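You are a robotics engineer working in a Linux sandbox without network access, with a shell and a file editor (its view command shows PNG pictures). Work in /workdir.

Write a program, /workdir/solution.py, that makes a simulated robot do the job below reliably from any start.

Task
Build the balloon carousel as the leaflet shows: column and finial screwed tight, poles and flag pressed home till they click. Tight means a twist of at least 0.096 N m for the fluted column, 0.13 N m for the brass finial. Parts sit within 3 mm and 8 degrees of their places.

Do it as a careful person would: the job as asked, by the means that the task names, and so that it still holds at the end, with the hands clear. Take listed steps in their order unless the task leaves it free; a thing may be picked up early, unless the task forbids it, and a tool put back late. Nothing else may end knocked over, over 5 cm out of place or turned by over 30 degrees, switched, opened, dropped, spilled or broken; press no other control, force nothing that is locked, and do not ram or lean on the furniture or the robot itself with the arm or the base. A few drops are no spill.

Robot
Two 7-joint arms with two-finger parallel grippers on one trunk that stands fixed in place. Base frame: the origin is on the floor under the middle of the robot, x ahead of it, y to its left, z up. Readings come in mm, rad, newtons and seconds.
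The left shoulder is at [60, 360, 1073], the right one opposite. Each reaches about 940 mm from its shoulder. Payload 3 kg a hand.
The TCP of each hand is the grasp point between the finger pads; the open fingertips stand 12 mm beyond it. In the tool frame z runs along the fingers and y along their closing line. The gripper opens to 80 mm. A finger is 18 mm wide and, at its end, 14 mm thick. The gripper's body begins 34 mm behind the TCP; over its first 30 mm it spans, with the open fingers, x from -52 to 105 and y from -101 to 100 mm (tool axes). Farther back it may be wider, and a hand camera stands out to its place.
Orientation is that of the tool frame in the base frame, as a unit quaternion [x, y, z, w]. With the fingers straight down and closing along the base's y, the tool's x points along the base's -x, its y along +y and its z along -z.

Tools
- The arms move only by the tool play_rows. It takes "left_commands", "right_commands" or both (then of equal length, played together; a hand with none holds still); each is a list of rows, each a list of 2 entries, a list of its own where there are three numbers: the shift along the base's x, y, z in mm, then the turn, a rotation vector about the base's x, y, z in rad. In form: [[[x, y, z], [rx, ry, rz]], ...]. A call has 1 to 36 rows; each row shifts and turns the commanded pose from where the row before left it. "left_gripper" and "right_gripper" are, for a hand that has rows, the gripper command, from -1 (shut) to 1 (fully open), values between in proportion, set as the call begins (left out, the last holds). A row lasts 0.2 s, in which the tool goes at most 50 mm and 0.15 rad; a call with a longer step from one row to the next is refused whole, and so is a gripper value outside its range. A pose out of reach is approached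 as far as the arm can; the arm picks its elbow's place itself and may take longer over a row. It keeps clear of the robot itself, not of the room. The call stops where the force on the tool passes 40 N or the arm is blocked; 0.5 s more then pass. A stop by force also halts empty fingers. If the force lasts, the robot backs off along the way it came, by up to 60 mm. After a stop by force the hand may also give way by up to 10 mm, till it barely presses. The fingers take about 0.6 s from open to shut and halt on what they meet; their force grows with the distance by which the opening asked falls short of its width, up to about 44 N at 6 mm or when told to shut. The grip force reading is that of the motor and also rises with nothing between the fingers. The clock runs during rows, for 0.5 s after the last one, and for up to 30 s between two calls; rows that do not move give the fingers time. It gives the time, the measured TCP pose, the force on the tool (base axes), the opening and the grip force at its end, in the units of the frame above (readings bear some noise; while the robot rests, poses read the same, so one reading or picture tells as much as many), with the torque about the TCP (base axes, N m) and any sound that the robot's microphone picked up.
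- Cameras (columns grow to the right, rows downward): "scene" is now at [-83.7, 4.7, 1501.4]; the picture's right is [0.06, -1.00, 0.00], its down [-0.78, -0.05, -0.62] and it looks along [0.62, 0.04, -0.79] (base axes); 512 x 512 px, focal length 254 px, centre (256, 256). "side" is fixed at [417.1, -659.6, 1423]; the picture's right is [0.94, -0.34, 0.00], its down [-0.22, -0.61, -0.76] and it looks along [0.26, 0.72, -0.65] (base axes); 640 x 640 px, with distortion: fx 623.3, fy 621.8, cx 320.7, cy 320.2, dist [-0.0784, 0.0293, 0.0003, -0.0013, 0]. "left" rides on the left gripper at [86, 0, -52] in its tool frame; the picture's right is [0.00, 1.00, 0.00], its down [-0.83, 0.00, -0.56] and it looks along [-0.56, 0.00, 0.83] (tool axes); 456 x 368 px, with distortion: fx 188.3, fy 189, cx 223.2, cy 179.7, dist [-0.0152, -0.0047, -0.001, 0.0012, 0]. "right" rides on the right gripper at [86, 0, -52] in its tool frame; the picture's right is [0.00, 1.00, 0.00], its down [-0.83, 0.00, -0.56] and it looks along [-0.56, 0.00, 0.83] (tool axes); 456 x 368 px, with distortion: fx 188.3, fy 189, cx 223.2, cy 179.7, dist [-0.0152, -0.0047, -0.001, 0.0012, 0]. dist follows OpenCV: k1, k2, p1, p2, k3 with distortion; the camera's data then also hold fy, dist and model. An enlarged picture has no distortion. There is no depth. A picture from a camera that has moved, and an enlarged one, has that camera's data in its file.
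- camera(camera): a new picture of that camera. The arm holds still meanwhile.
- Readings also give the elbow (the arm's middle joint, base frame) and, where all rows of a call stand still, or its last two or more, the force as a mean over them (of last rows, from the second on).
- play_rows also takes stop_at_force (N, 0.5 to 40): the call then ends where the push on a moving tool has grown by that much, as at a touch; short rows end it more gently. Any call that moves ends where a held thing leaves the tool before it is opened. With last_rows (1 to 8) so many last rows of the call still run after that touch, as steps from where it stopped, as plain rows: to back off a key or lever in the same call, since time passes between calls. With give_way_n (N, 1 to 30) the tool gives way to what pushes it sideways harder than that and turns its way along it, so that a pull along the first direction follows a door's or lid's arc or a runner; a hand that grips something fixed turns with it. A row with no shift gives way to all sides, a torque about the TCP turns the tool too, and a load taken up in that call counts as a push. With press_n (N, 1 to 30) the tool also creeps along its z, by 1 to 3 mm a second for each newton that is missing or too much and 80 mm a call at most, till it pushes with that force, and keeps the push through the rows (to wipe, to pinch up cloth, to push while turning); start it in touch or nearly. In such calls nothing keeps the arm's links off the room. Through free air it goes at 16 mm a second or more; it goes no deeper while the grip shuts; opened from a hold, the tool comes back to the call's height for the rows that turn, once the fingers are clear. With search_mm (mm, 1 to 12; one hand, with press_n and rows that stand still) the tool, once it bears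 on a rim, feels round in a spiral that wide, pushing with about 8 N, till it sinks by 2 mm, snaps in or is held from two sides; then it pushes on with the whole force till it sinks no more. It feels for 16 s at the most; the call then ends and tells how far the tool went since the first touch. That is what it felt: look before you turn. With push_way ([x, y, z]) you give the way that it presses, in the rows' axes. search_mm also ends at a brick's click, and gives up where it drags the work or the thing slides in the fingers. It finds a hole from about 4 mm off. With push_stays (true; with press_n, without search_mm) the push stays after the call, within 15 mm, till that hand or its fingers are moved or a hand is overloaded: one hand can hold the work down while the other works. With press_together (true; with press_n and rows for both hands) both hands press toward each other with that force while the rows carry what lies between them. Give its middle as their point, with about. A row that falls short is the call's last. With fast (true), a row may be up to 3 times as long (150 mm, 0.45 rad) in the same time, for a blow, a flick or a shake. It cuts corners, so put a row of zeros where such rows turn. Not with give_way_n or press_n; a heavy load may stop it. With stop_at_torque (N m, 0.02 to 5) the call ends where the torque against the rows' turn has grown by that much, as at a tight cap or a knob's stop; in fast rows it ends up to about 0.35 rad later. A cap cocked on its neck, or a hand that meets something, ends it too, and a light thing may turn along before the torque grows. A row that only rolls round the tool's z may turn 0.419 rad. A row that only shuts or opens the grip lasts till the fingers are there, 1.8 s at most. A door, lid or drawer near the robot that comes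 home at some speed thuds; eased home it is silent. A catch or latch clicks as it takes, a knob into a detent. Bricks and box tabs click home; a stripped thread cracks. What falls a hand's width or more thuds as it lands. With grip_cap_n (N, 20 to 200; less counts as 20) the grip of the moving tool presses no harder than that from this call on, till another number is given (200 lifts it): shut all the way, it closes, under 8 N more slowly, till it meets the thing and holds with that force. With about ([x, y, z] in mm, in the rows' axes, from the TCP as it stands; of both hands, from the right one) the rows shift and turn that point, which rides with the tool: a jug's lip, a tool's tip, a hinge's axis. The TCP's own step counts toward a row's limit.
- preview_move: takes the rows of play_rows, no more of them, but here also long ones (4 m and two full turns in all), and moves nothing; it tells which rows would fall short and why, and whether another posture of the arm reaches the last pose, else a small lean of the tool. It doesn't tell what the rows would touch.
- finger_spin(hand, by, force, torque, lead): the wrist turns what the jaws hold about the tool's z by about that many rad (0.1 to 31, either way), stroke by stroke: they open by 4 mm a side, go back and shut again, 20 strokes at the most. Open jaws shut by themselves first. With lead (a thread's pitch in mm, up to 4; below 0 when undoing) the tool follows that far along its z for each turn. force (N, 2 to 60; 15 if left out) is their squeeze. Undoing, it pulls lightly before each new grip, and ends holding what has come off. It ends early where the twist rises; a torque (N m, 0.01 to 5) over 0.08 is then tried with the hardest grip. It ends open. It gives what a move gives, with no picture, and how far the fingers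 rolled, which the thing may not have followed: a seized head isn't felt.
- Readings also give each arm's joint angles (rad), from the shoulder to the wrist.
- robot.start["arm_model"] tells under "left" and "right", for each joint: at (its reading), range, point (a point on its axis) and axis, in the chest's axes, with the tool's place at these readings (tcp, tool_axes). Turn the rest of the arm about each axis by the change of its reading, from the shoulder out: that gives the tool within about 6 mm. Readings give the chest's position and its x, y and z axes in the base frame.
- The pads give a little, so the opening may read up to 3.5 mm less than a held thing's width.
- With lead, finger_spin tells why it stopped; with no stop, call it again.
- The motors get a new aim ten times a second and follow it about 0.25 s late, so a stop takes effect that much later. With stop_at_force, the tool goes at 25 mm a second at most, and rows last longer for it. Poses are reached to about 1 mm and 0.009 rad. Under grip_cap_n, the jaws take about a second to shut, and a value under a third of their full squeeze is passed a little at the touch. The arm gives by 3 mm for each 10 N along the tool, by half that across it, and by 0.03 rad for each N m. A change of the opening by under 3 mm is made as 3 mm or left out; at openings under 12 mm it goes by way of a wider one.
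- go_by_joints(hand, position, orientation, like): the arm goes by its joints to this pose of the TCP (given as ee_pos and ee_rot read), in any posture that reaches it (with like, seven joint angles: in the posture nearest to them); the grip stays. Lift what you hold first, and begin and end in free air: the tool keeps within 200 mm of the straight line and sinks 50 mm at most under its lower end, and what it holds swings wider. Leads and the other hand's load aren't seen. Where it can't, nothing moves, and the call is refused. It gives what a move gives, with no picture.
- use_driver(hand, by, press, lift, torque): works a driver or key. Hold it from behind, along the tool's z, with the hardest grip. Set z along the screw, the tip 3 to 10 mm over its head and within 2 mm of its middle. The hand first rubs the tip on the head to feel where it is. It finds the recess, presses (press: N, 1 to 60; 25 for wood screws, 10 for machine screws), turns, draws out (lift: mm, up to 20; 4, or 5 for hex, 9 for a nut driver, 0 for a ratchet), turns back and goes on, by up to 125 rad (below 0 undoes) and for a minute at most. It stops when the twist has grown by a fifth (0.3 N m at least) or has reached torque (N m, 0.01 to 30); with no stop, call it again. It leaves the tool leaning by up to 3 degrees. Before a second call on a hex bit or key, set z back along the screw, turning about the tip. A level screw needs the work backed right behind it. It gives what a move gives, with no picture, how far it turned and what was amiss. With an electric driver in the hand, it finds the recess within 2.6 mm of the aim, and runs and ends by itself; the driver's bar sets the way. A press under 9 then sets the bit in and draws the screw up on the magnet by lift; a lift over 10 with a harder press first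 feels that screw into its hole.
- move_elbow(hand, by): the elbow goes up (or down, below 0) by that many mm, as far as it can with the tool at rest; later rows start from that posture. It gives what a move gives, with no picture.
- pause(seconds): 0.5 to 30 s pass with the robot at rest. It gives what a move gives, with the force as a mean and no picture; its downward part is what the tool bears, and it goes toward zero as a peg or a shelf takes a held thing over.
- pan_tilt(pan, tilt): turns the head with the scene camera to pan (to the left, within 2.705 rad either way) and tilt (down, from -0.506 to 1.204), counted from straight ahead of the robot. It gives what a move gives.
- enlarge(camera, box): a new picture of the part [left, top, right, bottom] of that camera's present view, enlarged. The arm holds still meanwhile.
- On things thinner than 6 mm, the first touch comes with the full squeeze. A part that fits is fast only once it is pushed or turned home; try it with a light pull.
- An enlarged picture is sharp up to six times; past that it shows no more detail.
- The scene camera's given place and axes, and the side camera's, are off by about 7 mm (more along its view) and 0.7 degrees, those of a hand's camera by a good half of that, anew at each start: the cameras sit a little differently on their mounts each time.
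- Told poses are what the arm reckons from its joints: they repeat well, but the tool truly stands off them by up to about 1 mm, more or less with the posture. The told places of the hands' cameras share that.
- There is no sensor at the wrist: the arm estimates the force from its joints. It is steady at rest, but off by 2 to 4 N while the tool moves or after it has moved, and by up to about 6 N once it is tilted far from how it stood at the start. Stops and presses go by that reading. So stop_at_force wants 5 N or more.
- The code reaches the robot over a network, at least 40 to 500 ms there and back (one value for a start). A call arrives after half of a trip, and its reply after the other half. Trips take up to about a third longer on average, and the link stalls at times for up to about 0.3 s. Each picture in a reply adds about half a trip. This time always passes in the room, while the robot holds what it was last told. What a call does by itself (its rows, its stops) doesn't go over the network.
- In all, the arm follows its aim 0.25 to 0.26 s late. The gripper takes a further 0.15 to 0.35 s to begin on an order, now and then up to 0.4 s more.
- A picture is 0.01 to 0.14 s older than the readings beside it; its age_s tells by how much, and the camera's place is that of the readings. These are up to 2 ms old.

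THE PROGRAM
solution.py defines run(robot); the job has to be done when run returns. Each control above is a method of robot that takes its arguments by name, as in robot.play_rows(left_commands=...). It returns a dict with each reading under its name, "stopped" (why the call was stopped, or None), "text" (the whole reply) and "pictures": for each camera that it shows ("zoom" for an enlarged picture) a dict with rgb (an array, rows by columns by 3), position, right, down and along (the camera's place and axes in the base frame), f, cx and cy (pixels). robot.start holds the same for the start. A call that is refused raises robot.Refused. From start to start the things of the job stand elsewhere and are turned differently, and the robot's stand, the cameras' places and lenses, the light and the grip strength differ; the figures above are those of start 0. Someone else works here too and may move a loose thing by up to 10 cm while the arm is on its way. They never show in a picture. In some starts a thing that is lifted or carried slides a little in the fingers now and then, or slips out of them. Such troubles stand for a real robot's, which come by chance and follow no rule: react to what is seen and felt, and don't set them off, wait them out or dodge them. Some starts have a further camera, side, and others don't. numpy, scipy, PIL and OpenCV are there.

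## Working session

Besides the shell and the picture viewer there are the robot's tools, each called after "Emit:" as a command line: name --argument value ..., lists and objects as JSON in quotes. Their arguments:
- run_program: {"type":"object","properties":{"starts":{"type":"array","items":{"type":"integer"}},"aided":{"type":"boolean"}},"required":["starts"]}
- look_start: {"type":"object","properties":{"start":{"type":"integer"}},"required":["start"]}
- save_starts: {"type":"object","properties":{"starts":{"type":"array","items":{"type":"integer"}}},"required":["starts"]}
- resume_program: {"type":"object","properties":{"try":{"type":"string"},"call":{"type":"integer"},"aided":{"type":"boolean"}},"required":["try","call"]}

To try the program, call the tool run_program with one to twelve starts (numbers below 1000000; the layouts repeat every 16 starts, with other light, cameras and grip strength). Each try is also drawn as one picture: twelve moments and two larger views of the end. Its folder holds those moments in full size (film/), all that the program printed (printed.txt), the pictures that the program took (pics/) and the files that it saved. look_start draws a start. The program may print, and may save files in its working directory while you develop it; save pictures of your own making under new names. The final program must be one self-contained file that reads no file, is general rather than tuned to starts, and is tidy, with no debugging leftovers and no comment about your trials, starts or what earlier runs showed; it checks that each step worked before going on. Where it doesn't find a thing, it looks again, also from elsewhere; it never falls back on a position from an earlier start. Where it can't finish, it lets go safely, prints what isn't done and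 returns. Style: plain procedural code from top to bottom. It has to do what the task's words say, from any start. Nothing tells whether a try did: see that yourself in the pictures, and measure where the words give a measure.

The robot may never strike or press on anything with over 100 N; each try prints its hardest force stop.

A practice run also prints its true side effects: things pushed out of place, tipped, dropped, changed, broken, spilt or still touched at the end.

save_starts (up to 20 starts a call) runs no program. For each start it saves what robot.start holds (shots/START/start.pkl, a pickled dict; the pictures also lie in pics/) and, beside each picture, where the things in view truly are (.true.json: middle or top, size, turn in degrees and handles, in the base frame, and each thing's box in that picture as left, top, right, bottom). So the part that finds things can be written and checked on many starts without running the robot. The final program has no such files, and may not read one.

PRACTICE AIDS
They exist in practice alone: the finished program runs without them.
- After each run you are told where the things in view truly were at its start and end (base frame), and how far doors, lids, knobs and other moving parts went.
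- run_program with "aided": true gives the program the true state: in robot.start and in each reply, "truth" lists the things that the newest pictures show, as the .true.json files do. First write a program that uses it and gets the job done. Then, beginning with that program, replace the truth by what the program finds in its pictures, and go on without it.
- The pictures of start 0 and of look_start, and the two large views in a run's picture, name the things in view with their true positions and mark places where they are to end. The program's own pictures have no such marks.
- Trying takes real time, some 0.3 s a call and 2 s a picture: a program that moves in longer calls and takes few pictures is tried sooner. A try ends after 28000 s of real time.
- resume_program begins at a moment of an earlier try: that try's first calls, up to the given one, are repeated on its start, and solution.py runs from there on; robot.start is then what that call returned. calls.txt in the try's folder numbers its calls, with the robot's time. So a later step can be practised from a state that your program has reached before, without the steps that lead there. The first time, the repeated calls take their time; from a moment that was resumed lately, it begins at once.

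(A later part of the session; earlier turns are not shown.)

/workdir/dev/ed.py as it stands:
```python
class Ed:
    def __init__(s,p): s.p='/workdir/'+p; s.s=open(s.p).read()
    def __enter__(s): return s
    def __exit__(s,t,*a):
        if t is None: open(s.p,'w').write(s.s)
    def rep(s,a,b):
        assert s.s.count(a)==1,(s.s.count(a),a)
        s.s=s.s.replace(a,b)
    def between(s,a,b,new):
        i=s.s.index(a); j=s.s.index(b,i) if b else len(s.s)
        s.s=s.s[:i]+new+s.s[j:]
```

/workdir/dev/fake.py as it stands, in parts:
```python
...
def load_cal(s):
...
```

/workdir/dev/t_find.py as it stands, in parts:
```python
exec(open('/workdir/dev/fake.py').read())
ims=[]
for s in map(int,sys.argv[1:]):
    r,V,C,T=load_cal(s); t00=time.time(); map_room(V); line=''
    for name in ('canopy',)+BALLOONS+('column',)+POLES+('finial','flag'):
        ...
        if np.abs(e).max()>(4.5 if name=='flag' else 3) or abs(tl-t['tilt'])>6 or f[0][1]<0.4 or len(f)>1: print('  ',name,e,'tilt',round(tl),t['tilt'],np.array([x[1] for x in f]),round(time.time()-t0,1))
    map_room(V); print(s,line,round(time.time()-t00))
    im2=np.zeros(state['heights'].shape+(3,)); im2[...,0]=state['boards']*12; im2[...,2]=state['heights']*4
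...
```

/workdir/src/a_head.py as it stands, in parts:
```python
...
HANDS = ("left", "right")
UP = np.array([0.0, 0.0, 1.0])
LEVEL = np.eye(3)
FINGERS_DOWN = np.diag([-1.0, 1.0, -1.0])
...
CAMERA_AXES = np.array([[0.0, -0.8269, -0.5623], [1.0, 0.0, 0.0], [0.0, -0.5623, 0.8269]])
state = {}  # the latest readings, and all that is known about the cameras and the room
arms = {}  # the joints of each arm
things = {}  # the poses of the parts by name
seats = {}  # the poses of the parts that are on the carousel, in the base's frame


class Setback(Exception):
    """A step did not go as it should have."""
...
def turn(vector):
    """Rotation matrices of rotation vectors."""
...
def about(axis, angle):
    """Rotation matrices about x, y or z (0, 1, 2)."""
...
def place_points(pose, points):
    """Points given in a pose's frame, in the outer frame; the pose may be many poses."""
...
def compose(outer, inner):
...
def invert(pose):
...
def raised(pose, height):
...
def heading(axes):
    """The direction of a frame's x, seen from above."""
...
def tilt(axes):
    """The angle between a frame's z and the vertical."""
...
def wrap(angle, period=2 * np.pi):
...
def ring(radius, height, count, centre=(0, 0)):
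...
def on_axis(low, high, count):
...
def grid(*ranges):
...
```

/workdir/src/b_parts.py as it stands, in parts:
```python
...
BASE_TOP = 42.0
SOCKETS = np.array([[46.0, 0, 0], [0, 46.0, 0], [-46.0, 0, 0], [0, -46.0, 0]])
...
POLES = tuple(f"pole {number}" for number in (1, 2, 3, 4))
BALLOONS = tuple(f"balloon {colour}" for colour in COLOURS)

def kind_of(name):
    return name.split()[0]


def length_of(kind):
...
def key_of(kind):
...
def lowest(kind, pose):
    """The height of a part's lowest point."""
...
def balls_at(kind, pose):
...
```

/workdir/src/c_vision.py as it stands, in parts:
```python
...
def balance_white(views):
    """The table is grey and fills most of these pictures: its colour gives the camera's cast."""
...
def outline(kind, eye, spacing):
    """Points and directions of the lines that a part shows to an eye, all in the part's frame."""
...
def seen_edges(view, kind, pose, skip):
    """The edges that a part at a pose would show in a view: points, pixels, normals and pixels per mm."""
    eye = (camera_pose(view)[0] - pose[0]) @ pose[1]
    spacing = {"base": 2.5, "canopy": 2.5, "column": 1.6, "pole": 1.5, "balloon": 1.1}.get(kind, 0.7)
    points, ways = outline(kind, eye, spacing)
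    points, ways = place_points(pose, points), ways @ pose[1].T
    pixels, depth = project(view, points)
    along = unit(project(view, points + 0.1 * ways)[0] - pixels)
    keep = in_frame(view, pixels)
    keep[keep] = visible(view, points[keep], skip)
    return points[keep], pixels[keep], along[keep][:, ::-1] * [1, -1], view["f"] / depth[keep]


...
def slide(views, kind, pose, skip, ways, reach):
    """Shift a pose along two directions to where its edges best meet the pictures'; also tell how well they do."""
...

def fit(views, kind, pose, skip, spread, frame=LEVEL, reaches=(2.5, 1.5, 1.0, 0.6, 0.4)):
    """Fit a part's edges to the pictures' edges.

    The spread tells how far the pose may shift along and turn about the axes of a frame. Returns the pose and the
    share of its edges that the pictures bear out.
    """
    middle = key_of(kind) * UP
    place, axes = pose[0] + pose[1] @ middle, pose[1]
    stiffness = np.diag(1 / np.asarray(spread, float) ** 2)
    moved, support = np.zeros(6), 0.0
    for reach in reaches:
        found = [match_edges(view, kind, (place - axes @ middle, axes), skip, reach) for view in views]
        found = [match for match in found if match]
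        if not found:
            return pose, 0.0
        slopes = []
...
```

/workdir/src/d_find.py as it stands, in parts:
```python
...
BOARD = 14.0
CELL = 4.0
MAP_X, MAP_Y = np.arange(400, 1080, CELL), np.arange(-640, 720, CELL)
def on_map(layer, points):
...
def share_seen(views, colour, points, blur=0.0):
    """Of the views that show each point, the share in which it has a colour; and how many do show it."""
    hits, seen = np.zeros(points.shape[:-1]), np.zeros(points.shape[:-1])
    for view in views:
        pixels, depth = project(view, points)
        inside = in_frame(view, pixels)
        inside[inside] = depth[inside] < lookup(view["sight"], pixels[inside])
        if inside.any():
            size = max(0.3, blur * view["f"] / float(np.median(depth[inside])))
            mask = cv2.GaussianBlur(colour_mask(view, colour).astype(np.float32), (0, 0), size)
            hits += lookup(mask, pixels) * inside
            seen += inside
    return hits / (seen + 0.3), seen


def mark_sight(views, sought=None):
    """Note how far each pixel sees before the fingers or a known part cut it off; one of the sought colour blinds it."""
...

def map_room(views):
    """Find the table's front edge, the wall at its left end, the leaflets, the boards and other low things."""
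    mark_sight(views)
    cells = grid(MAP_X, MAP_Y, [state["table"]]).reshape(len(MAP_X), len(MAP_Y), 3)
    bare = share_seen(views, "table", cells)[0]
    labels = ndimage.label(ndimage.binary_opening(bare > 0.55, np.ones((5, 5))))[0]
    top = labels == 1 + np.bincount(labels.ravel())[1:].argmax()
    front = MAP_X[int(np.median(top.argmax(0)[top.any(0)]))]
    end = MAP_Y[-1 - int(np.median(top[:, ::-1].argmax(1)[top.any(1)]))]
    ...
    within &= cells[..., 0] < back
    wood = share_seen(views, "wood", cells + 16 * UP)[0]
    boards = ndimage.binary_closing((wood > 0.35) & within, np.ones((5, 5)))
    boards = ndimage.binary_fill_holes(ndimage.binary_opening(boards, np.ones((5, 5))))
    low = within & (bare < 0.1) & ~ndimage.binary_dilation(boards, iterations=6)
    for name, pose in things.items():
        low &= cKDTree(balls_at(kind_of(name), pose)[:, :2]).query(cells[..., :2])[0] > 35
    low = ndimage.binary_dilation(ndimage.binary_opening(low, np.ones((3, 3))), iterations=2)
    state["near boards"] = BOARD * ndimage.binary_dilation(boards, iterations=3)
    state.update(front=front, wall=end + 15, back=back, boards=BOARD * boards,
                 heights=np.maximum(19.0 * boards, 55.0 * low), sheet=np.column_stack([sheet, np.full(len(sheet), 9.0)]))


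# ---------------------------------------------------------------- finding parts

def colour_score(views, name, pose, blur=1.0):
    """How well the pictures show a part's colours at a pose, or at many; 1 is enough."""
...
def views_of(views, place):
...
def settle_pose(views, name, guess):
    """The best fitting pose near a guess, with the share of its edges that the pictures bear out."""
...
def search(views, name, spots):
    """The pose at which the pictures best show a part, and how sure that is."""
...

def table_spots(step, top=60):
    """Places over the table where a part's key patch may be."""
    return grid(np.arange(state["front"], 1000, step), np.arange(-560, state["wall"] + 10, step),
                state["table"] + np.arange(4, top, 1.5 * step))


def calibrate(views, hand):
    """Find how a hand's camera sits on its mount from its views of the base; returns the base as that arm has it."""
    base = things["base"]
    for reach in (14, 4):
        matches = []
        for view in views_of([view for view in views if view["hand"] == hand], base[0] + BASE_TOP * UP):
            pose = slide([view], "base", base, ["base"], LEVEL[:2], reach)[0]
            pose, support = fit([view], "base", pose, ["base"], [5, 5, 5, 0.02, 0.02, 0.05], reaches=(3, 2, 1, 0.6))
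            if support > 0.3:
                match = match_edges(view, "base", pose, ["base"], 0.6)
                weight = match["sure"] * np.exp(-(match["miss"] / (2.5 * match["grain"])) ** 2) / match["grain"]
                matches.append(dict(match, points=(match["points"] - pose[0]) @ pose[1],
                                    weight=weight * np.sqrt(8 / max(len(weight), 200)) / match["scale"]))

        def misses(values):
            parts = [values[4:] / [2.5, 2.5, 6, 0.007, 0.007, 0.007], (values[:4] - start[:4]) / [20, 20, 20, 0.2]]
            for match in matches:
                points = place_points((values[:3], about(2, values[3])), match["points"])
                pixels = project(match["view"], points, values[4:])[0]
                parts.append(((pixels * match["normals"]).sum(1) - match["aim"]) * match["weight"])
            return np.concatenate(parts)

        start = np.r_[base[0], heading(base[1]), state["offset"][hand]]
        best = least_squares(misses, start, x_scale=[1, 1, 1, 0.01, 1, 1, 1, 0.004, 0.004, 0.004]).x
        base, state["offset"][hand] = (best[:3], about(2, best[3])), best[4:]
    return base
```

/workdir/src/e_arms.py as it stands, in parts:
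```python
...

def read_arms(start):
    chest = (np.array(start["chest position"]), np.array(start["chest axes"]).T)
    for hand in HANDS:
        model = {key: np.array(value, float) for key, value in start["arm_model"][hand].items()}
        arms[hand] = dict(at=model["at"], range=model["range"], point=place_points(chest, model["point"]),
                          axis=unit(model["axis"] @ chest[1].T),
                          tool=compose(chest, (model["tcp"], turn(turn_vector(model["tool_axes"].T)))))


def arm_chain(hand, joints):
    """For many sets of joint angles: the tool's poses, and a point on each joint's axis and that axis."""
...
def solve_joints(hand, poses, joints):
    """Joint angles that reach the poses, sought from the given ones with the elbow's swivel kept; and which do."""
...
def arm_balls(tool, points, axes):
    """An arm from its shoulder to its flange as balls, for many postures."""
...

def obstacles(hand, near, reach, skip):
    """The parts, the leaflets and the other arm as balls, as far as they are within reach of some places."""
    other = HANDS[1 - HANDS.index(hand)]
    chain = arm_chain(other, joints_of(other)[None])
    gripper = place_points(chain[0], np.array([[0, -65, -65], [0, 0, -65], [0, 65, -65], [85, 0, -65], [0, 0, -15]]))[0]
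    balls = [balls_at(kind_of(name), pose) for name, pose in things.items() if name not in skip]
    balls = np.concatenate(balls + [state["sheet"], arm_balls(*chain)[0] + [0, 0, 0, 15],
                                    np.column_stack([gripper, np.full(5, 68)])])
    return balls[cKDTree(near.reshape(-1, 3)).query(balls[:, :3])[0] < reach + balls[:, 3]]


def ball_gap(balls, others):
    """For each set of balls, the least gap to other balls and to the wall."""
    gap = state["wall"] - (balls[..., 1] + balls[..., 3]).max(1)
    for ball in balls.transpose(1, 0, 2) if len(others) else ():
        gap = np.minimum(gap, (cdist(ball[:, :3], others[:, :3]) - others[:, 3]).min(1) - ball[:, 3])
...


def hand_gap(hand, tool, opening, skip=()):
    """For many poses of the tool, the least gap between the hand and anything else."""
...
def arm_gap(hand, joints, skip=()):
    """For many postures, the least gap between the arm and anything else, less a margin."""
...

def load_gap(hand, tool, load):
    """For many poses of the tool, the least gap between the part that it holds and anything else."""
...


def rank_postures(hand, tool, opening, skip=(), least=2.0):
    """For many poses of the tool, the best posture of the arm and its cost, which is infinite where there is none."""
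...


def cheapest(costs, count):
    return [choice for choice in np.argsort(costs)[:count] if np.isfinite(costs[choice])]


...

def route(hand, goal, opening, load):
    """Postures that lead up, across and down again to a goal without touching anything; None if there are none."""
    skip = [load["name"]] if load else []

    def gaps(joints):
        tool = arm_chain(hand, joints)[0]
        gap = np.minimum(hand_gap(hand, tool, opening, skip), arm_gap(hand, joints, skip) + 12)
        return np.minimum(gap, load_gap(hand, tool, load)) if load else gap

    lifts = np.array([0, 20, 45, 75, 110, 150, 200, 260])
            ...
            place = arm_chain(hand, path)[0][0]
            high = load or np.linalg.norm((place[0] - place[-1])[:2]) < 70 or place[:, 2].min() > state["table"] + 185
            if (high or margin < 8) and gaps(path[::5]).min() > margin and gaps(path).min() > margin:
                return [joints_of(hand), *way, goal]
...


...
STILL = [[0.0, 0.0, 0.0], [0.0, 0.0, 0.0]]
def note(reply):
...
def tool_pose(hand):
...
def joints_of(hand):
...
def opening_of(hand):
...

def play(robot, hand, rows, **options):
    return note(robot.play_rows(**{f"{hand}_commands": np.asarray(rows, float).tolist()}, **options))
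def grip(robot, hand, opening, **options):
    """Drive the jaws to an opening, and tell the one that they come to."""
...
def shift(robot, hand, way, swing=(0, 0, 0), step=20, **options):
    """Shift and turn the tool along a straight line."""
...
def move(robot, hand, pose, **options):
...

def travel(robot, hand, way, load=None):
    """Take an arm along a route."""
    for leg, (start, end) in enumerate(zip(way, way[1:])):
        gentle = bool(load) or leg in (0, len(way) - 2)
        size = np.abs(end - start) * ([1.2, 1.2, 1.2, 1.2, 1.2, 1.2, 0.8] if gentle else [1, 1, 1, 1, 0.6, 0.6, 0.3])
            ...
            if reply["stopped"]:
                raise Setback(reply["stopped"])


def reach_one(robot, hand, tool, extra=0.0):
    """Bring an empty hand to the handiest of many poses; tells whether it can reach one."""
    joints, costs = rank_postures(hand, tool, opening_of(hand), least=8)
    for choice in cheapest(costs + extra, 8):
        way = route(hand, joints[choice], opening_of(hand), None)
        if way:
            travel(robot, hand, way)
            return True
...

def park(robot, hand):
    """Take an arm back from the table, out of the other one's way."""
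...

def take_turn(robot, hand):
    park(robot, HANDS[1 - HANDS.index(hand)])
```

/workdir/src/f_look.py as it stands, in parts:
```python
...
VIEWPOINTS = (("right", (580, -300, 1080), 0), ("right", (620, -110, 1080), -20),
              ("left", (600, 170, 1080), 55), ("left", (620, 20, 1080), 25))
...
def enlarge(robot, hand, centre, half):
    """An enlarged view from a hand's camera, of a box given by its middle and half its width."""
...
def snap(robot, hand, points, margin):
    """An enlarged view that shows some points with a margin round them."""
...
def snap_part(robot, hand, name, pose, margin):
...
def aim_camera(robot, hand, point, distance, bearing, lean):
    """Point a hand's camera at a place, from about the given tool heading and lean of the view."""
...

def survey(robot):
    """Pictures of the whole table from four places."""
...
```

```bash
cd /workdir && python3 - <<'EOF'
import sys; sys.path.insert(0,'/workdir/dev')
from ed import Ed
with Ed('src/c_vision.py') as e:
    e.rep('''    points, ways = outline(kind, eye, spacing)
''','''    points, ways = outline(kind, eye, min(spacing, 4 * np.linalg.norm(eye - key_of(kind)) / view["f"]))
''')
    e.rep('''def fit(views, kind, pose, skip, spread, frame=LEVEL, reaches=(2.5, 1.5, 1.0, 0.6, 0.4)):''','''def fit(views, kind, pose, skip, spread, frame=LEVEL, pivot=None, reaches=(2.5, 1.5, 1.0, 0.6, 0.4)):''')
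    e.rep('''    The spread tells how far the pose may shift along and turn about the axes of a frame. Returns the pose and the
    share of its edges that the pictures bear out.
    """
    middle = key_of(kind) * UP
''','''    The spread tells how far the part may shift along and turn about the axes of a frame, at a pivot on its own axis.
    Returns the pose and the share of its edges that the pictures bear out.
    """
    middle = UP * (key_of(kind) if pivot is None else pivot)
''')
with Ed('src/d_find.py') as e:
    e.between('def map_room','# ---------------------------------------------------------------- finding','''def table_cells(views):
    """The cells of the map, how bare the table is at each and how many views show it."""
    mark_sight(views)
    cells = grid(MAP_X, MAP_Y, [state["table"]]).reshape(len(MAP_X), len(MAP_Y), 3)
    return cells, *share_seen(views, "table", cells)


def map_room(views):
    """Find the table's front edge, the wall at its left end and the leaflets that stand at its back."""
    cells, bare, _ = table_cells(views)
    labels = ndimage.label(ndimage.binary_opening(bare > 0.55, np.ones((5, 5))))[0]
    top = labels == 1 + np.bincount(labels.ravel())[1:].argmax()
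    front = MAP_X[int(np.median(top.argmax(0)[top.any(0)]))]
    end = MAP_Y[-1 - int(np.median(top[:, ::-1].argmax(1)[top.any(1)]))]
    back, sheet = np.full(len(MAP_Y), MAP_X[-1]), [np.zeros((0, 3))]
    covered = (bare < 0.2) & (cells[..., 0] > front + 320) & (cells[..., 1] < end)
    labels, count = ndimage.label(ndimage.binary_opening(covered, np.ones((8, 8))))
    for label in range(1, count + 1):
        blob = labels == label
        deep = blob.sum(0) > 15
        if deep.sum() > 25:
            slope, level = siegelslopes(MAP_X[blob.argmax(0)[deep]], MAP_Y[deep])
            line = level + slope * MAP_Y - CELL
            under = ndimage.binary_dilation(deep & (MAP_X[blob.argmax(0)] < line + 40), iterations=2)
            back[under] = line[under]
            feet = np.column_stack([line + 9, MAP_Y, np.full(len(line), state["table"])])[under][::3]
            sheet.append((feet[:, None] + np.outer(np.arange(0, 320, 13), [0.5, 0, 0.87])).reshape(-1, 3))
    sheet = np.concatenate(sheet)
    state.update(front=front, wall=end + 15, back=back, sheet=np.column_stack([sheet, np.full(len(sheet), 9.0)]))


def map_table(views):
    """Find the boards, and what else lies on the table besides the known parts."""
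    cells, bare, seen = table_cells(views)
    within = (cells[..., 0] > state["front"]) & (cells[..., 0] < state["back"]) & (cells[..., 1] < state["wall"] - 15)
    wood = share_seen(views, "wood", cells + BOARD * UP)[0]
    boards = ndimage.binary_closing((wood > 0.35) & within, np.ones((5, 5)))
    boards = ndimage.binary_fill_holes(ndimage.binary_opening(boards, np.ones((5, 5))))
    low = within & (bare < 0.1) & (seen > 0) & ~ndimage.binary_dilation(boards, iterations=6)
    for name, pose in things.items():
        low &= cKDTree(balls_at(kind_of(name), pose)[:, :2]).query(cells[..., :2])[0] > 35
    low = ndimage.binary_dilation(ndimage.binary_opening(low, np.ones((3, 3))), iterations=2)
    state.update(boards=BOARD * boards, around_boards=BOARD * ndimage.binary_dilation(boards, iterations=3),
                 heights=np.maximum(BOARD * boards, 55.0 * low))


''')
    e.rep('state["near boards"]','state["around_boards"]')
    e.between('def table_spots','def calibrate','''def spots_for(name):
    """Places where a part's key patch may be: over the table, and over the carousel."""
    spots = grid(np.arange(state["front"], 1000, 4), np.arange(-600, state["wall"], 4),
                 state["table"] + np.arange(4, 150 if name == "column" else 64, 6))
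    return np.concatenate([spots, things["base"][0] + grid(*[np.arange(-68, 69, 4)] * 2, np.arange(64, 200, 6))])


''')
    e.rep('''    """Find how a hand's camera sits on its mount from its views of the base; returns the base as that arm has it."""''','''    """Find how a hand's camera sits on its mount from its views of the base; returns the base as that arm has it."""
    views = views_of([view for view in views if view["hand"] == hand], things["base"][0] + BASE_TOP * UP)''')
    e.rep('''for view in views_of([view for view in views if view["hand"] == hand], base[0] + BASE_TOP * UP):''','''for view in views:''')
    e.rep('''best[4:]
    return base''','''best[4:]
    if len(matches) < len(views) - 1:
        raise Setback("the base did not stay where it was")
    return base''')

with Ed('src/e_arms.py') as e:
    e.between('def obstacles','def ball_gap','''def obstacles(hand, near, reach, skip):
    """The loose and the fitted parts, the leaflets and the other arm as balls, as far as they are near some places."""
    balls = [state["sheet"]] + [balls_at(kind_of(name), pose) for name, pose in things.items() if name not in skip]
    if other(hand) not in skip:
        chain = arm_chain(other(hand), joints_of(other(hand))[None])
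        gripper = place_points(chain[0], np.array([[0, -65, -65], [0, 0, -65], [0, 65, -65], [85, 0, -65], [0, 0, -15]]))
        balls += [arm_balls(*chain)[0] + [0, 0, 0, 15], np.column_stack([gripper[0], np.full(5, 68)])]
    balls = np.concatenate(balls)
    return balls[cKDTree(near.reshape(-1, 3)).query(balls[:, :3])[0] < reach + balls[:, 3]]


''')
    e.rep('''def read_arms(start):''','''def other(hand):
    return HANDS[1 - HANDS.index(hand)]


def read_arms(start):''')
    e.between('def load_gap','def rank_postures','''def load_gap(hand, tool):
    """For many poses of the tool, the least gap between the part that it holds and anything else."""
    balls = balls_at(kind_of(load["name"]), compose(tool, load["pose"]))
    over = balls[..., 2] - balls[..., 3] - state["table"] - on_map(state["heights"], balls[..., :3])
    return np.minimum(ball_gap(balls, obstacles(hand, balls[..., :3], 50, [])), over.min(1))


''')
    e.rep('''def cheapest(''','''def rank_descents(hand, tool, hover, opening, skip):
    """For many poses of the tool, the posture from which to come straight down on each, and its cost."""
    joints, costs = rank_postures(hand, tool, opening, skip)
    good = np.flatnonzero(np.isfinite(costs))
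    if len(good):
        low, hover = (tool[0][good], tool[1][good]), np.broadcast_to(hover, costs.shape)[good, None]
        above, clear = solve_joints(hand, raised(low, hover), joints[good])
        clear &= (arm_gap(hand, above, skip) > 0) & (np.abs(above - joints[good]).max(1) < 0.8)
        for share in np.arange(1, 7) / 6:
            clear &= hand_gap(hand, raised(low, share * hover), opening, skip) > 2
        joints[good], costs[good[~clear]] = above, np.inf
    return joints, costs


def cheapest(''')
    e.rep('''def route(hand, goal, opening, load):
    """Postures that lead up, across and down again to a goal without touching anything; None if there are none."""
    skip = [load["name"]] if load else []

    def gaps(joints):
        tool = arm_chain(hand, joints)[0]
        gap = np.minimum(hand_gap(hand, tool, opening, skip), arm_gap(hand, joints, skip) + 12)
        return np.minimum(gap, load_gap(hand, tool, load)) if load else gap
''','''def route(hand, goal):
    """Postures that lead up, across and down again to a goal without touching anything; None if there are none."""
    def gaps(joints):
        tool = arm_chain(hand, joints)[0]
        gap = np.minimum(hand_gap(hand, tool, opening_of(hand)), arm_gap(hand, joints) + 12)
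        return np.minimum(gap, load_gap(hand, tool)) if holds(hand) else gap
''')
    e.rep('''            high = load or np.linalg.norm((place[0] - place[-1])[:2]) < 70 or place[:, 2].min() > state["table"] + 185
            if (high or margin < 8)''','''            high = np.linalg.norm((place[0] - place[-1])[:2]) < 70 or place[:, 2].min() > state["table"] + 185
            if (high or holds(hand) or margin < 8)''')
    e.rep('''def play(robot''','''def holds(hand):
    return load.get("hand") == hand


def play(robot''')
    e.rep('''def travel(robot, hand, way, load=None):
    """Take an arm along a route."""
    for leg, (start, end) in enumerate(zip(way, way[1:])):
        gentle = bool(load) or leg in (0, len(way) - 2)''','''def travel(robot, hand, goal):
    """Take an arm to a posture; tells whether there was a way."""
    way = route(hand, goal) or []
    for leg, (start, end) in enumerate(zip(way, way[1:])):
        gentle = holds(hand) or leg in (0, len(way) - 2)''')
    e.rep('''                raise Setback(reply["stopped"])
''','''                raise Setback(reply["stopped"])
    return bool(way)
''')
    e.between('def reach_one','def park','''def reach_one(robot, hand, tool, extra=0.0):
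    """Bring a hand to the handiest of many poses; tells whether it can reach one."""
    joints, costs = rank_postures(hand, tool, opening_of(hand), least=8)
    return any(travel(robot, hand, joints[choice]) for choice in cheapest(costs + extra, 8))


''')
    e.between('def take_turn',None,'''def take_turn(robot, hand):
    """Give a hand the room to itself, and reckon heights as its arm does."""
    park(robot, other(hand))
    state["table"] = state["levels"].get(hand, state["table"])
''')
with Ed('src/a_head.py') as e:
    e.rep('''things = {}  # the poses of the parts by name
seats = {}  # the poses of the parts that are on the carousel, in the base's frame
''','''things = {}  # the poses of the parts by name, but for one that is in a hand
seats = {}  # the poses of the parts that are on the carousel, in the base's frame
load = {}  # the part that is in a hand: its name, the hand, its pose in the tool frame and how it was taken
''')
with Ed('src/f_look.py') as e:
    e.between('def survey',None,'''def survey(robot, attempt):
    """Pictures of the whole table from four places, which differ from one attempt to the next."""
    views = []
    for hand, place, aside in VIEWPOINTS:
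        if not holds(hand):
            take_turn(robot, hand)
            grip(robot, hand, 80)
            steps = (np.arange(3) + attempt) % 3
            places = place + np.outer(steps, [20, -35 * np.sign(place[1]), 0])
            if reach_one(robot, hand, (places, np.tile(FINGERS_DOWN, (3, 1, 1))), np.arange(3)):
                middle = state["lens"][hand]["cx"] + aside
                views += [enlarge(robot, hand, (middle + column, row), 70) for row in (110, 205) for column in (-66, 66)]
    return views


def scan(robot, place, bearing):
    """Pictures of the table round a place, from close by."""
    hand = "left" if place[1] > 0 else "right"
    take_turn(robot, hand)
    if not aim_camera(robot, hand, place, 320, bearing, 0.4):
        return []
    middle = np.array([state["lens"][hand]["cx"], state["lens"][hand]["cy"]])
    return [enlarge(robot, hand, middle + tile, 62) for tile in grid([-58, 58], [-52, 40])]


def circle_base(robot):
    """Pictures of the base from several sides, by both hands."""
    views = []
    for hand, side in (("left", 1), ("right", -1)):
        take_turn(robot, hand)
        for bearing, lean in ((0.9, 0.6), (-0.3, 0.85), (-1.4, 0.5), (-2.6, 0.45), (-3.3, 0.1)):
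            if aim_camera(robot, hand, things["base"][0] + 40 * UP, 240, side * bearing, lean):
                views.append(snap_part(robot, hand, "base", things["base"], 16))
    return views


def set_base(pose):
    """Note the base's pose; the parts on it go along."""
    things["base"] = pose
    things.update({name: compose(pose, seat) for name, seat in seats.items()})


def find_base(views):
    """Find the base anew; of its four like headings it is given the one nearest to the last."""
    last = things.get("base")
    if last:
        pose, sure = settle_pose(views, "base", last)
        if sure > 0.45:
            return set_base(pose)
    for name in seats:
        things.pop(name)
    heights = np.arange(640, 860, 15) if not state["table"] else [state["table"] + BASE_TOP]
    pose, sure = search(views, "base", grid(np.arange(500, 950, 8), np.arange(-400, 450, 8), heights))
    if last:
        pose = (pose[0], about(2, wrap(heading(pose[1]) - heading(last[1]), np.pi / 2)) @ last[1]) if sure > 0.25 else last
    if pose:
        set_base(pose)
    if sure <= 0.25:
        raise Setback("the base is not to be seen")


def settle_in(robot, attempt):
    """Learn the room and the hands' cameras, and find the base. Returns pictures of the whole table."""
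    views = survey(robot, attempt)
    state["white"] = {hand: balance_white([view for view in views if view["hand"] == hand]) for hand in HANDS}
    things.clear()
    find_base(views)
    state["table"] = things["base"][0][2]
    map_room(views)
    state["heights"] = np.full(state["heights"].shape, 160.0)
    around = circle_base(robot)
    bases = {hand: calibrate(around + views, hand) for hand in HANDS}
    state["levels"] = {hand: base[0][2] for hand, base in bases.items()}
    set_base(((bases["left"][0] + bases["right"][0]) / 2, bases["left"][1]))
    state["table"] = things["base"][0][2]
    map_room(views)
    return views


def take_stock(robot, attempt):
    """Find the base and the loose parts afresh; those that don't show are sought from closer by."""
    if state["levels"]:
        views = survey(robot, attempt)
        find_base(views)
    else:
        views = settle_in(robot, attempt)
    if load:
        return
    loose = [name for name in SEARCH_ORDER if name not in seats]
    for name in loose:
        things.pop(name, None)
    places = grid([620, 820], np.linspace(-380, state["wall"] - 120, 4), [state["table"]])
    places = places[np.argsort(np.linalg.norm(places - state.get("lost_at", places[-1]), axis=1))]
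    for count, place in enumerate([None, *places]):
        if place is not None:
            views += scan(robot, place, (attempt + count) % 3 - 1.0)
        map_table(views)
        for name in loose:
            if name not in things:
                pose, sure = search(views, name, spots_for(name))
                if sure > 0.38:
                    things[name] = pose
        if all(name in things for name in loose):
            break
    map_table(views)


def begin(robot):
    """Forget all, and take the room to be tight until it has been seen."""
    for record in (state, things, seats, load):
        record.clear()
    note(robot.start)
    read_arms(robot.start)
    blank = np.zeros((len(MAP_X), len(MAP_Y)))
    balls = arm_balls(*arm_chain("left", joints_of("left")[None]))[0]
    state.update(offset={hand: np.zeros(6) for hand in HANDS}, lens=robot.start["pictures"], table=0.0, levels={},
                 boards=blank, around_boards=blank, heights=blank, back=np.full(len(MAP_Y), MAP_X[-1]),
                 sheet=np.zeros((0, 4)), wall=(balls[:, 1] + balls[:, 3]).max() + 12, dice=np.random.default_rng(0),
                 doubt=0.0)
''')
with Ed('src/b_parts.py') as e:
    e.rep('''

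def kind_of(''','''SEARCH_ORDER = ("canopy", *BALLOONS, "column", *POLES, "finial", "flag")


def kind_of(''')
EOF
cat > src/g_take.py <<'EOF'


# ---------------------------------------------------------------- planning how to take a part

# the height at which the jaws take a part, its width there, and the height that the fingertips have to stay over
GRIPS = dict(base=(48, 8, 43.5), column=(115, 5.4, 104), pole=(110, 5.8, 31), balloon=(35, 30.4, 2),
             canopy=(32, 23.8, 27.5), finial=(8, 24.8, 2), flag=(12, 13.9, 2))
FALLEN_GRIPS = dict(column=(75, 23.6), pole=(50, 5.8))
SQUEEZE = dict(balloon=25)
PITCHES = np.arange(-4, 5) * 0.2
YAWS = np.arange(24) * np.pi / 12


def grasps(name, skews):
    """Poses of the tool from which a part can be taken with level jaws, and what goes with them."""
    kind, (place, axes) = kind_of(name), things[name]
    height, width, floor = GRIPS[kind]
    if tilt(axes) < 0.2:
        floor += place[2]
        yaws = heading(axes) + np.array([0, np.pi]) if kind == "flag" else YAWS
    else:
        height, width = FALLEN_GRIPS.get(kind, (height, width))
        floor = lowest(kind, things[name]) + 1.6
        yaws = np.arctan2(axes[1, 2], axes[0, 2]) + grid([0, np.pi], skews).sum(1)
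    yaw, pitch = grid(yaws, [0] if kind == "flag" and tilt(axes) < 0.2 else PITCHES).T
    points = np.tile(place + axes[:, 2] * height, (len(yaw), 1))
    points[:, 2] = np.maximum(points[:, 2], floor + 12 * np.cos(pitch) + 9 * np.abs(np.sin(pitch)))
    top = balls_at(kind, things[name]) @ [0, 0, 1, 1]
    return dict(tool=(points, about(2, yaw) @ about(1, pitch) @ FINGERS_DOWN), height=height, width=width,
                opening=width + 13, hover=max(38, top.max() - points[:, 2].min() + 33))


def slant_of(held):
    """The angle between a held part's axis and the fingers; zero if it hangs straight from them."""
    return np.arctan2(held[1][..., 0, 2], -held[1][..., 2, 2])


def rank_goals(hand, held, opening, goals, skip):
    """For a part held in some way, the posture from which to lower it to each of its goals, and its cost."""
    tool = compose(goals["poses"], invert(held))
    joints, costs = rank_descents(hand, tool, goals["hover"], opening, skip)
    return joints, costs + goals["costs"]


def plan_grasp(name, goals, skews):
    """The hand, the grasp and the posture that best suit both taking a part and bringing it to one of its goals."""
    ways = grasps(name, skews)
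    held = compose(invert(ways["tool"]), things[name])
    slants = slant_of(held).round(1)
    best = dict(cost=np.inf)
    for hand in HANDS:
        joints, costs = rank_descents(hand, ways["tool"], ways["hover"], ways["opening"], [other(hand)])
        costs += state["doubt"] * state["dice"].random(len(costs)) + 6 * np.abs(held[1][:, 1, 2])
        if goals["upright"]:
            costs += np.where(np.abs(slants) < 1.65, 2 * np.abs(slants) + (slants != 0), np.inf)
        tried = []
        for choice in cheapest(costs, 99):
            if costs[choice] < best["cost"] and (slants[choice] not in tried or not goals["upright"]) and len(tried) < 8:
                tried.append(slants[choice])
                one = (held[0][choice], held[1][choice])
                cost = costs[choice] + rank_goals(hand, one, ways["opening"], goals, [other(hand), name])[1].min()
                if cost < best["cost"]:
                    best = dict(cost=cost, hand=hand, choice=choice, joints=joints[choice], opening=ways["opening"])
    return best if np.isfinite(best["cost"]) else None


# ---------------------------------------------------------------- taking a part

def steer(robot, hand, tool, point=np.zeros(3)):
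    """Move the tool to a pose, and true up the place of a point that rides with it."""
    aim = tool[0] + tool[1] @ point
    reply = move(robot, hand, tool, step=10)
    for _ in range(3):
        miss = aim - place_points(tool_pose(hand), point[None])[0]
        if reply["stopped"] or np.linalg.norm(miss * [1, 1, 0.4]) < 0.35:
            break
        reply = shift(robot, hand, miss)
    if reply["stopped"]:
        raise Setback(reply["stopped"])


def lower(robot, hand, depth, force=7):
    """Go straight down till the tool is pushed back with some force; tells how much of the depth is left."""
    goal = tool_pose(hand)[0] - depth * UP
    for limit in (force, force + 2):
        shift(robot, hand, (goal - tool_pose(hand)[0]) * UP, step=3.5, stop_at_force=limit)
        left = tool_pose(hand)[0][2] - goal[2]
        if left < 1.2 or state["reading"][f"{hand}_force"][2] > 0.6 * force:
            break
    return left


def lift(robot, hand, height):
    reply = shift(robot, hand, height * UP, step=10)
    if reply["stopped"]:
        raise Setback(reply["stopped"])


def locate(robot, hand, name):
    """Look whether a loose part is where it is thought to be; tells how far it is from there."""
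    kind, before = kind_of(name), things[name]
    views = [snap_part(robot, hand, name, before, 14)]
    mark_sight(views, name)
    pose, sure = settle_pose(views, name, before)
    if sure * min(1.0, float(colour_score(views, name, pose))) < 0.36:
        state["lost_at"] = before[0]
        raise Setback(f"the {name} is not where it was")
    things[name] = pose
    set_base(things["base"])
    ends = on_axis(0, length_of(kind), 2)
    return np.linalg.norm(place_points(pose, ends) - place_points(before, ends), axis=1).max()


def pick_up(robot, name, goals, skews=(0,)):
    """Take a part, in a way that suits its goals, without lifting it yet; tells whether there is such a way."""
    for _ in range(4):
        plan = plan_grasp(name, goals, skews)
        if not plan:
            return False
        hand, standing = plan["hand"], tilt(things[name][1]) < 0.2
        take_turn(robot, hand)
        grip(robot, hand, plan["opening"])
        if not travel(robot, hand, plan["joints"]):
            state["doubt"] += 1
        elif locate(robot, hand, name) < 6 and standing == (tilt(things[name][1]) < 0.2):
            break
    else:
        raise Setback(f"the hand does not get over the {name}")
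    ways = grasps(name, skews)
    tool = tuple(part[plan["choice"]] for part in ways["tool"])
    steer(robot, hand, raised(tool, ways["hover"]))
    if lower(robot, hand, tool_pose(hand)[0][2] - tool[0][2]) > 3:
        raise Setback(f"the fingers met something over the {name}")
    if state["reading"]["stopped"]:
        lift(robot, hand, 1.5)
    width = grip(robot, hand, 0, grip_cap_n=SQUEEZE.get(kind_of(name), 200))
    if not max(1.2, ways["width"] - 6) < width < ways["width"] + 5:
        raise Setback(f"the fingers missed the {name}")
    place, axes = compose(invert(tool_pose(hand)), things[name])
    grasped = place + axes[:, 2] * ways["height"]
    if abs(slant_of((place, axes))) < 0.1:  # the pads' grooves set it straight
        axes = about(2, heading(axes)) @ np.diag([1.0, -1.0, -1.0])
        grasped[0] = 0
    load.update(name=name, hand=hand, pose=(grasped * [1, 0, 1] - axes[:, 2] * ways["height"], axes), width=width,
                height=ways["height"], opening=ways["opening"], hover=ways["hover"])
    if name != "base":
        del things[name]
    return True


def load_pose():
    return compose(tool_pose(load["hand"]), load["pose"])


def check_load():
    """Make sure that the part is still between the jaws."""
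    if load and opening_of(load["hand"]) < max(0.9, load["width"] - 4.5):
        state["lost_at"], name = load_pose()[0], load["name"]
        load.clear()
        raise Setback(f"the {name} slipped out of the fingers")


def look_at_load(robot):
    """Measure how the part sits in the fingers; tells how sure that is."""
    check_load()
    hand, name, kind = load["hand"], load["name"], kind_of(load["name"])
    view = snap_part(robot, hand, name, load_pose(), 9)
    pose, frame = compose(view["tool"], load["pose"]), view["tool"][1]
    if abs(slant_of(load["pose"])) < 0.03:
        ways, spread = frame.T[1:] * [[0.15], [1]], [0.25, 0.5, 4, 0.006, 0.002, 0.05]
    else:
        ways, spread = (frame @ CAMERA_AXES).T[:2] * [[0.3], [0.6]], [2, 0.5, 2, 0.03, 0.1, 0.03]
    if kind in ("balloon", "finial", "flag"):
        spread[3:5] = np.maximum(spread[3:5], 0.03)
    pose = slide([view], kind, pose, [name], ways, 10)[0]
    pose, sure = fit([view], kind, pose, [name], spread, frame, load["height"], (3, 2.5, 2, 1.5, 1, 0.6, 0.4))
    if sure > 0.3:
        load["pose"] = compose(invert(view["tool"]), pose)
    return sure


def carry(robot, goals):
    """Bring the held part over the handiest of its goals; tells which that is, or None if none can be reached."""
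    joints, costs = rank_goals(load["hand"], load["pose"], load["opening"], goals, [])
    return next((choice for choice in cheapest(costs, 6) if travel(robot, load["hand"], joints[choice])), None)


def release(robot):
    """Open the jaws and draw the hand up and away."""
    hand, opening, hover = load["hand"], load["opening"], load["hover"]
    load.clear()
    grip(robot, hand, opening)
    lift(robot, hand, hover)


def free_spots(around, reach, room, skip):
    """Places on the bare table round a point, and what it costs that they have less room than wished."""
    spots = np.r_[around[:2], state["table"]] + grid(*[np.arange(-reach, reach + 1, 10)] * 2, [0])
    taken = (state["heights"] > 0) | (MAP_X[:, None] < state["front"]) | (MAP_X[:, None] > state["back"] - 40)
    edge = on_map(ndimage.distance_transform_edt(~taken & (MAP_Y < state["wall"] - 60)) * CELL, spots)
    balls = np.concatenate([balls_at(kind_of(name), pose) for name, pose in things.items() if name not in skip])
    gap = (cdist(spots[:, :2], balls[:, :2]) - balls[:, 3]).min(1)
    return spots, np.minimum(edge, gap), np.maximum(room - gap, 0) / 15


def spare_goals(name, pose):
    """Free places near the robot where a part can be laid as it lies, with its top toward the nearer shoulder."""
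    spots, gap, costs = free_spots(np.array([640.0, pose[0][1]]), 120, 130, [name])
    costs += np.where(gap > 25 + length_of(kind_of(name)) / 2, np.linalg.norm(spots - [630, pose[0][1], 0], axis=1) / 80, np.inf)
    picks = []
    for choice in cheapest(costs, 400):
        if len(picks) < 3 and all(np.linalg.norm(spots[choice] - spots[pick]) > 45 for pick in picks):
            picks.append(choice)
    spot, swing = grid(picks, YAWS[::2]).T
    spot, axes = spot.astype(int), about(2, swing) @ pose[1]
    places = spots[spot] - axes[:, :, 2] * [1, 1, 0] * length_of(kind_of(name)) / 2
    places[:, 2] += pose[0][2] - lowest(kind_of(name), pose) + 1
    return dict(poses=(places, axes), hover=35, costs=costs[spot] + 4 * axes[:, 0, 2], upright=False)


def lay_down(robot, goals):
    """Put the held part on the table."""
    if carry(robot, goals) is None:
        raise Setback(f"there is no way to lay the {load['name']} down")
    lower(robot, load["hand"], lowest(kind_of(load["name"]), load_pose()) - state["table"] + 1, 6)
    things[load["name"]] = load_pose()
    release(robot)
EOF
cat > src/h_build.py <<'EOF'


# ---------------------------------------------------------------- putting the parts on

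# a part's seat over the base's foot; and over that seat, the height at which it meets its place and one that it
# only gets under when it has gone in
FITS = dict(column=(42, 12, 8), pole=(31, 11, 7), balloon=(60, 93, 85), canopy=(134, 47, 3), finial=(172, 9, 7.3),
            flag=(193, 8, 6))
QUARTERS = dict(red=0, yellow=1, green=2, blue=3)  # counter-clockwise, seen from above
PENNANT_QUARTERS = 1.5


def bring_base_near(robot):
    """Slide the base by its stud to where both hands reach it and have room, unless it stands there."""
    place, axes = things["base"]
    spots, gap, costs = free_spots(place, 200, 115, ["base"])
    shoulders = np.array([arms[hand]["point"][0, :2] for hand in HANDS])
    way = np.linalg.norm((spots - place)[:, :2], axis=1)
    costs += np.maximum(cdist(spots[:, :2], shoulders).max(1) - 745, 0) / 10 + way / 100 + 1.5 * (way > 5)
    side = round(len(spots) ** 0.5)
    steps = (side // 2 + np.multiply.outer(np.linspace(0, 1, 20), (spots - place)[:, :2] / 10)).transpose(2, 0, 1)
    narrowest = ndimage.map_coordinates(gap.reshape(side, side), steps, order=1, mode="nearest").min(0)
    costs[(way > 5) & ((narrowest < min(76, gap[way.argmin()] - 2)) | (gap < 76))] = np.inf
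    best = costs.argmin()
    goals = dict(poses=(spots[best][None], axes[None]), hover=38, costs=0, upright=True)
    if way[best] > 5 and pick_up(robot, "base", goals):
        hand, way = load["hand"], (spots[best] - things["base"][0]) * [1, 1, 0]
        shift(robot, hand, 2.5 * UP)
        shift(robot, hand, way, step=6, stop_at_force=22)
        shift(robot, hand, -2.5 * UP)
        set_base((np.r_[load_pose()[0][:2], state["table"]], things["base"][1]))
        release(robot)
        locate(robot, hand, "base")


def quarter_of(name):
    """Which of the base's four sockets a fitted pole or balloon is at."""
    return round(np.arctan2(seats[name][0][1], seats[name][0][0]) / (np.pi / 2)) % 4


def pennant_heading():
    return heading(things["base"][1]) + (quarter_of("balloon red") + PENNANT_QUARTERS) * np.pi / 2


def seat_goals(name):
    """The poses at which a part may be let go on the carousel."""
    kind = kind_of(name)
    seat, entry, _ = FITS[kind]
    places = [np.zeros(3)]
    if kind == "pole":
        places = np.delete(SOCKETS, [quarter_of(pole) for pole in POLES if pole in seats], 0)
    elif kind == "balloon":
        places = SOCKETS
        if "balloon red" in seats:
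            places = [SOCKETS[(quarter_of("balloon red") + QUARTERS[name.split()[1]]) % 4]]
    heights = {"balloon": [28, 42, 58, 75], "flag": [2]}.get(kind, [0])
    which, yaw, height = grid(range(len(places)), YAWS[::6] if kind == "canopy" else YAWS, heights).T
    places = np.array(places)[which.astype(int)] + seat * UP
    poses = compose(things["base"], (places + np.outer(height, UP), about(2, yaw)))
    costs = height / 25
    if kind == "flag":
        costs += 0.3 * np.abs(wrap(heading(poses[1]) - pennant_heading()))
    return dict(poses=poses, hover=entry + (40 if kind == "flag" else 16) - height, costs=costs, upright=True,
                seats=places, heights=height)


def look_at_base(robot, hand):
    """Measure the base from where a hand is."""
    view = snap(robot, hand, things["base"][0] + ring(60, BASE_TOP, 8), 14)
    pose = (np.r_[things["base"][0][:2], state["table"]], things["base"][1])
    pose = slide([view], "base", pose, ["base"], LEVEL[:2], 5)[0]
    pose, sure = fit([view], "base", pose, ["base"], [3, 3, 0.5, 0.002, 0.002, 0.1])
    if sure < 0.33:
        raise Setback("the base is not where it was")
    set_base(pose)


def look_at_tip(robot, hand, name):
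    """Measure the top end of a fitted part."""
    kind = kind_of(name)
    tip = UP * length_of(kind)
    view = snap(robot, hand, place_points(things[name], np.array([tip, tip - 20 * UP])), 14)
    pose = slide([view], kind, things[name], [name], LEVEL[:2], 2.5)[0]
    pose, sure = fit([view], kind, pose, [name], [1.5, 1.5, 0.4, 0.003, 0.003, 0.01], reaches=(1.5, 1, 0.6, 0.4))
    return place_points(pose if sure > 0.3 else things[name], tip[None])[0]


def look_at_seat(robot, seat):
    """Measure where the held part has to go."""
    hand, name = load["hand"], load["name"]
    things[name] = load_pose()
    try:
        look_at_base(robot, hand)
        place = place_points(things["base"], seat[None])[0]
        post = {"finial": "column", "flag": "finial"}.get(name)
        if kind_of(name) == "balloon":
            post = min(POLES, key=lambda pole: np.linalg.norm(seats[pole][0] - seat))
        if post:
            place[:2] = look_at_tip(robot, hand, post)[:2]
        return place
    finally:
        del things[name]


def hold_over(robot, place, height):
    """Hold the part upright at a height over a place, with the canopy's eyelets over the poles."""
    axes = load_pose()[1]
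    axes = turn(np.cross(axes[:, 2], UP)) @ axes
    if load["name"] == "canopy":
        axes = about(2, wrap(heading(things["base"][1]) - heading(axes), np.pi / 2)) @ axes
    steer(robot, load["hand"], compose((place + height * UP, axes), invert(load["pose"])), load["pose"][0])


def put_on(robot, name):
    """Bring the held part to the carousel and lower it into its place."""
    hand, (_, entry, inside) = load["hand"], FITS[kind_of(name)]
    take_turn(robot, hand)
    goals = seat_goals(name)
    choice = carry(robot, goals)
    if choice is None:
        raise Setback(f"there is no way to bring the {name} to its place")
    seat, stop = goals["seats"][choice], goals["heights"][choice]
    for attempt in range(4):
        for _ in range(3):
            look_at_load(robot)
            place, pose = look_at_seat(robot, seat), load_pose()
            if np.linalg.norm((pose[0] - place)[:2]) < 2.5 and tilt(pose[1]) < 0.04:
                break
            hold_over(robot, place, stop + goals["hover"][choice])
        hold_over(robot, place, entry + 4)
        lower(robot, hand, load_pose()[0][2] - place[2] - stop + 1.5 * (stop < 10), 6)
        check_load()
        if load_pose()[0][2] - place[2] > inside and attempt:
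            play(robot, hand, [STILL] * 4, press_n=9, search_mm=3, push_way=[0, 0, -1])
            lower(robot, hand, max(load_pose()[0][2] - place[2] - stop, 0.5), 6)
        if load_pose()[0][2] - place[2] < inside:
            seats[name] = (seat, things["base"][1].T @ about(2, heading(load_pose()[1])))
            return
        lift(robot, hand, place[2] + stop + goals["hover"][choice] - load_pose()[0][2])
    raise Setback(f"the {name} does not go in")


def fetch(robot, name):
    """Take a part so that it can go on the carousel; one that lies badly for that is first laid better."""
    for _ in range(4):
        if name not in things:
            raise Setback(f"the {name} is not to be seen")
        if pick_up(robot, name, seat_goals(name)):
            return lift(robot, load["hand"], load["hover"])
        goals = spare_goals(name, things[name])
        if not pick_up(robot, name, goals, (0, -0.4, 0.4, -0.8, 0.8)):
            break
        lift(robot, load["hand"], load["hover"])
        lay_down(robot, goals)
    raise Setback(f"there is no way to take the {name}")
EOF
cat > dev/t_plan.py <<'EOF'
exec(open('/workdir/dev/fake.py').read())
for s in map(int,sys.argv[1:]):
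    r,V,C,T=load_cal(s); r.say=False; th,st=pickle.load(open(f'/tmp/found{s}.pkl','rb')); things.update(th); state['levels']={h:state['table'] for h in HANDS}
    map_room(V); map_table(V); park(r,'left'); park(r,'right')
    def pick_up(robot,name,goals,skews=(0,)):
        p=plan_grasp(name,goals,skews); print('  base',things['base'][0],'->',goals['poses'][0][0],p and (p['hand'],round(p['cost'],1)))
        if p: set_base((goals['poses'][0][0],goals['poses'][1][0]))
        return False
    print(s,'base',things['base'][0]); bring_base_near(r)
    for name in ("column", *POLES, *BALLOONS, "canopy", "finial", "flag"):
        t0=time.time(); g=seat_goals(name); p=plan_grasp(name,g,(0,)); note_=''
        if not p:
            g2=spare_goals(name,things[name]); p=plan_grasp(name,g2,(0,-.4,.4,-.8,.8)); note_='RELOCATE'
            if not p: print('   ',name,'NO PLAN',things[name][0]); things.pop(name); continue
            print('   ',name,note_,p['hand'],things[name][0],things[name][1][:,2]); things.pop(name); continue
        w=grasps(name,(0,)); tool=tuple(x[p['choice']] for x in w['tool']); held=compose(invert(tool),things[name]); was=things.pop(name)
        j,c=rank_goals(p['hand'],held,w['opening'],g,[other(p['hand'])]); k=c.argmin()
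        sl=np.degrees(slant_of(held))
        if abs(sl)>1 or p['cost']>5.5: print('   ',name,p['hand'],was[0].round(),'cost',round(p['cost'],1),'slant',round(sl),'h',g['heights'][k],'t',round(time.time()-t0,1))
        seats[name]=(g['seats'][k],LEVEL); set_base(things['base'])
EOF
sed -i 's/map_room(V); line/map_room(V); map_table(V); line/; s/table_spots(4,150 if name==.column. else 64)/spots_for(name)/; s/    map_room(V); print/    map_table(V); print/' dev/t_find.py
export OMP_NUM_THREADS=1; (python3 dev/t_plan.py 32 33 34 35 > /tmp/a.txt 2>&1 & python3 dev/t_plan.py 36 37 38 39 > /tmp/b.txt 2>&1; wait); cat /tmp/a.txt /tmp/b.txt
```

```text
32 base [712.44 -11.56 718.83]
    balloon blue right [ 895. -147.  719.] cost 5.9 slant 34 h 28.0 t 0.3
    finial NO PLAN [833.25 -14.11 718.39]
    flag left [790. 383. 729.] cost 9.9 slant 91 h 2.0 t 0.2
33 base [807.48  81.94 719.69]
  base [807.48  81.94 719.69] -> [707.48  -8.06 719.69] ('left', np.float64(4.6))
    balloon red right [862. -83. 721.] cost 6.1 slant -34 h 28.0 t 1.1
    finial right [688. 103. 720.] cost 3.4 slant -11 h 0.0 t 0.5
    flag NO PLAN [862.63 263.66 736.87]
34 base [677.7    8.94 719.99]
    balloon green right [843. -50. 720.] cost 5.3 slant -34 h 28.0 t 0.5
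    finial left [793. 425. 720.] cost 4.7 slant 34 h 0.0 t 0.2
    flag RELOCATE left [732.75 407.38 731.52] [-0.95 -0.18 -0.25]
35 base [750.11 110.76 719.26]
  base [750.11 110.76 719.26] -> [660.11  80.76 719.26] ('left', np.float64(4.6))
    balloon green right [861. -41. 720.] cost 5.7 slant -34 h 28.0 t 0.4
    finial left [859. 236. 719.] cost 4.1 slant -11 h 0.0 t 0.2
    flag left [866. 313. 732.] cost 6.7 slant -72 h 2.0 t 0.2
36 base [762.38  10.71 720.08]
  base [762.38  10.71 720.08] -> [712.38   0.71 720.08] ('right', np.float64(4.5))
    flag RELOCATE left [857.69 329.31 729.34] [ 0.95  0.24 -0.21]
37 base [720.82 -30.66 719.5 ]
  base [720.82 -30.66 719.5 ] -> [700.82 -20.66 719.5 ] ('right', np.float64(4.5))
    balloon green right [ 829. -220.  727.] cost 7.8 slant -88 h 28.0 t 0.2
    flag RELOCATE left [865.43 270.49 728.48] [ 0.97 -0.11 -0.2 ]
38 base [649.93  38.02 719.46]
    finial NO PLAN [568.04 239.23 718.17]
    flag RELOCATE left [810.54 288.27 726.16] [-0.97 -0.24  0.  ]
39 base [670.36  -9.35 719.82]
    balloon green right [ 841. -121.  721.] cost 4.9 slant -11 h 42.0 t 0.6
    flag left [672. 305. 727.] cost 6.8 slant 79 h 2.0 t 0.4
```

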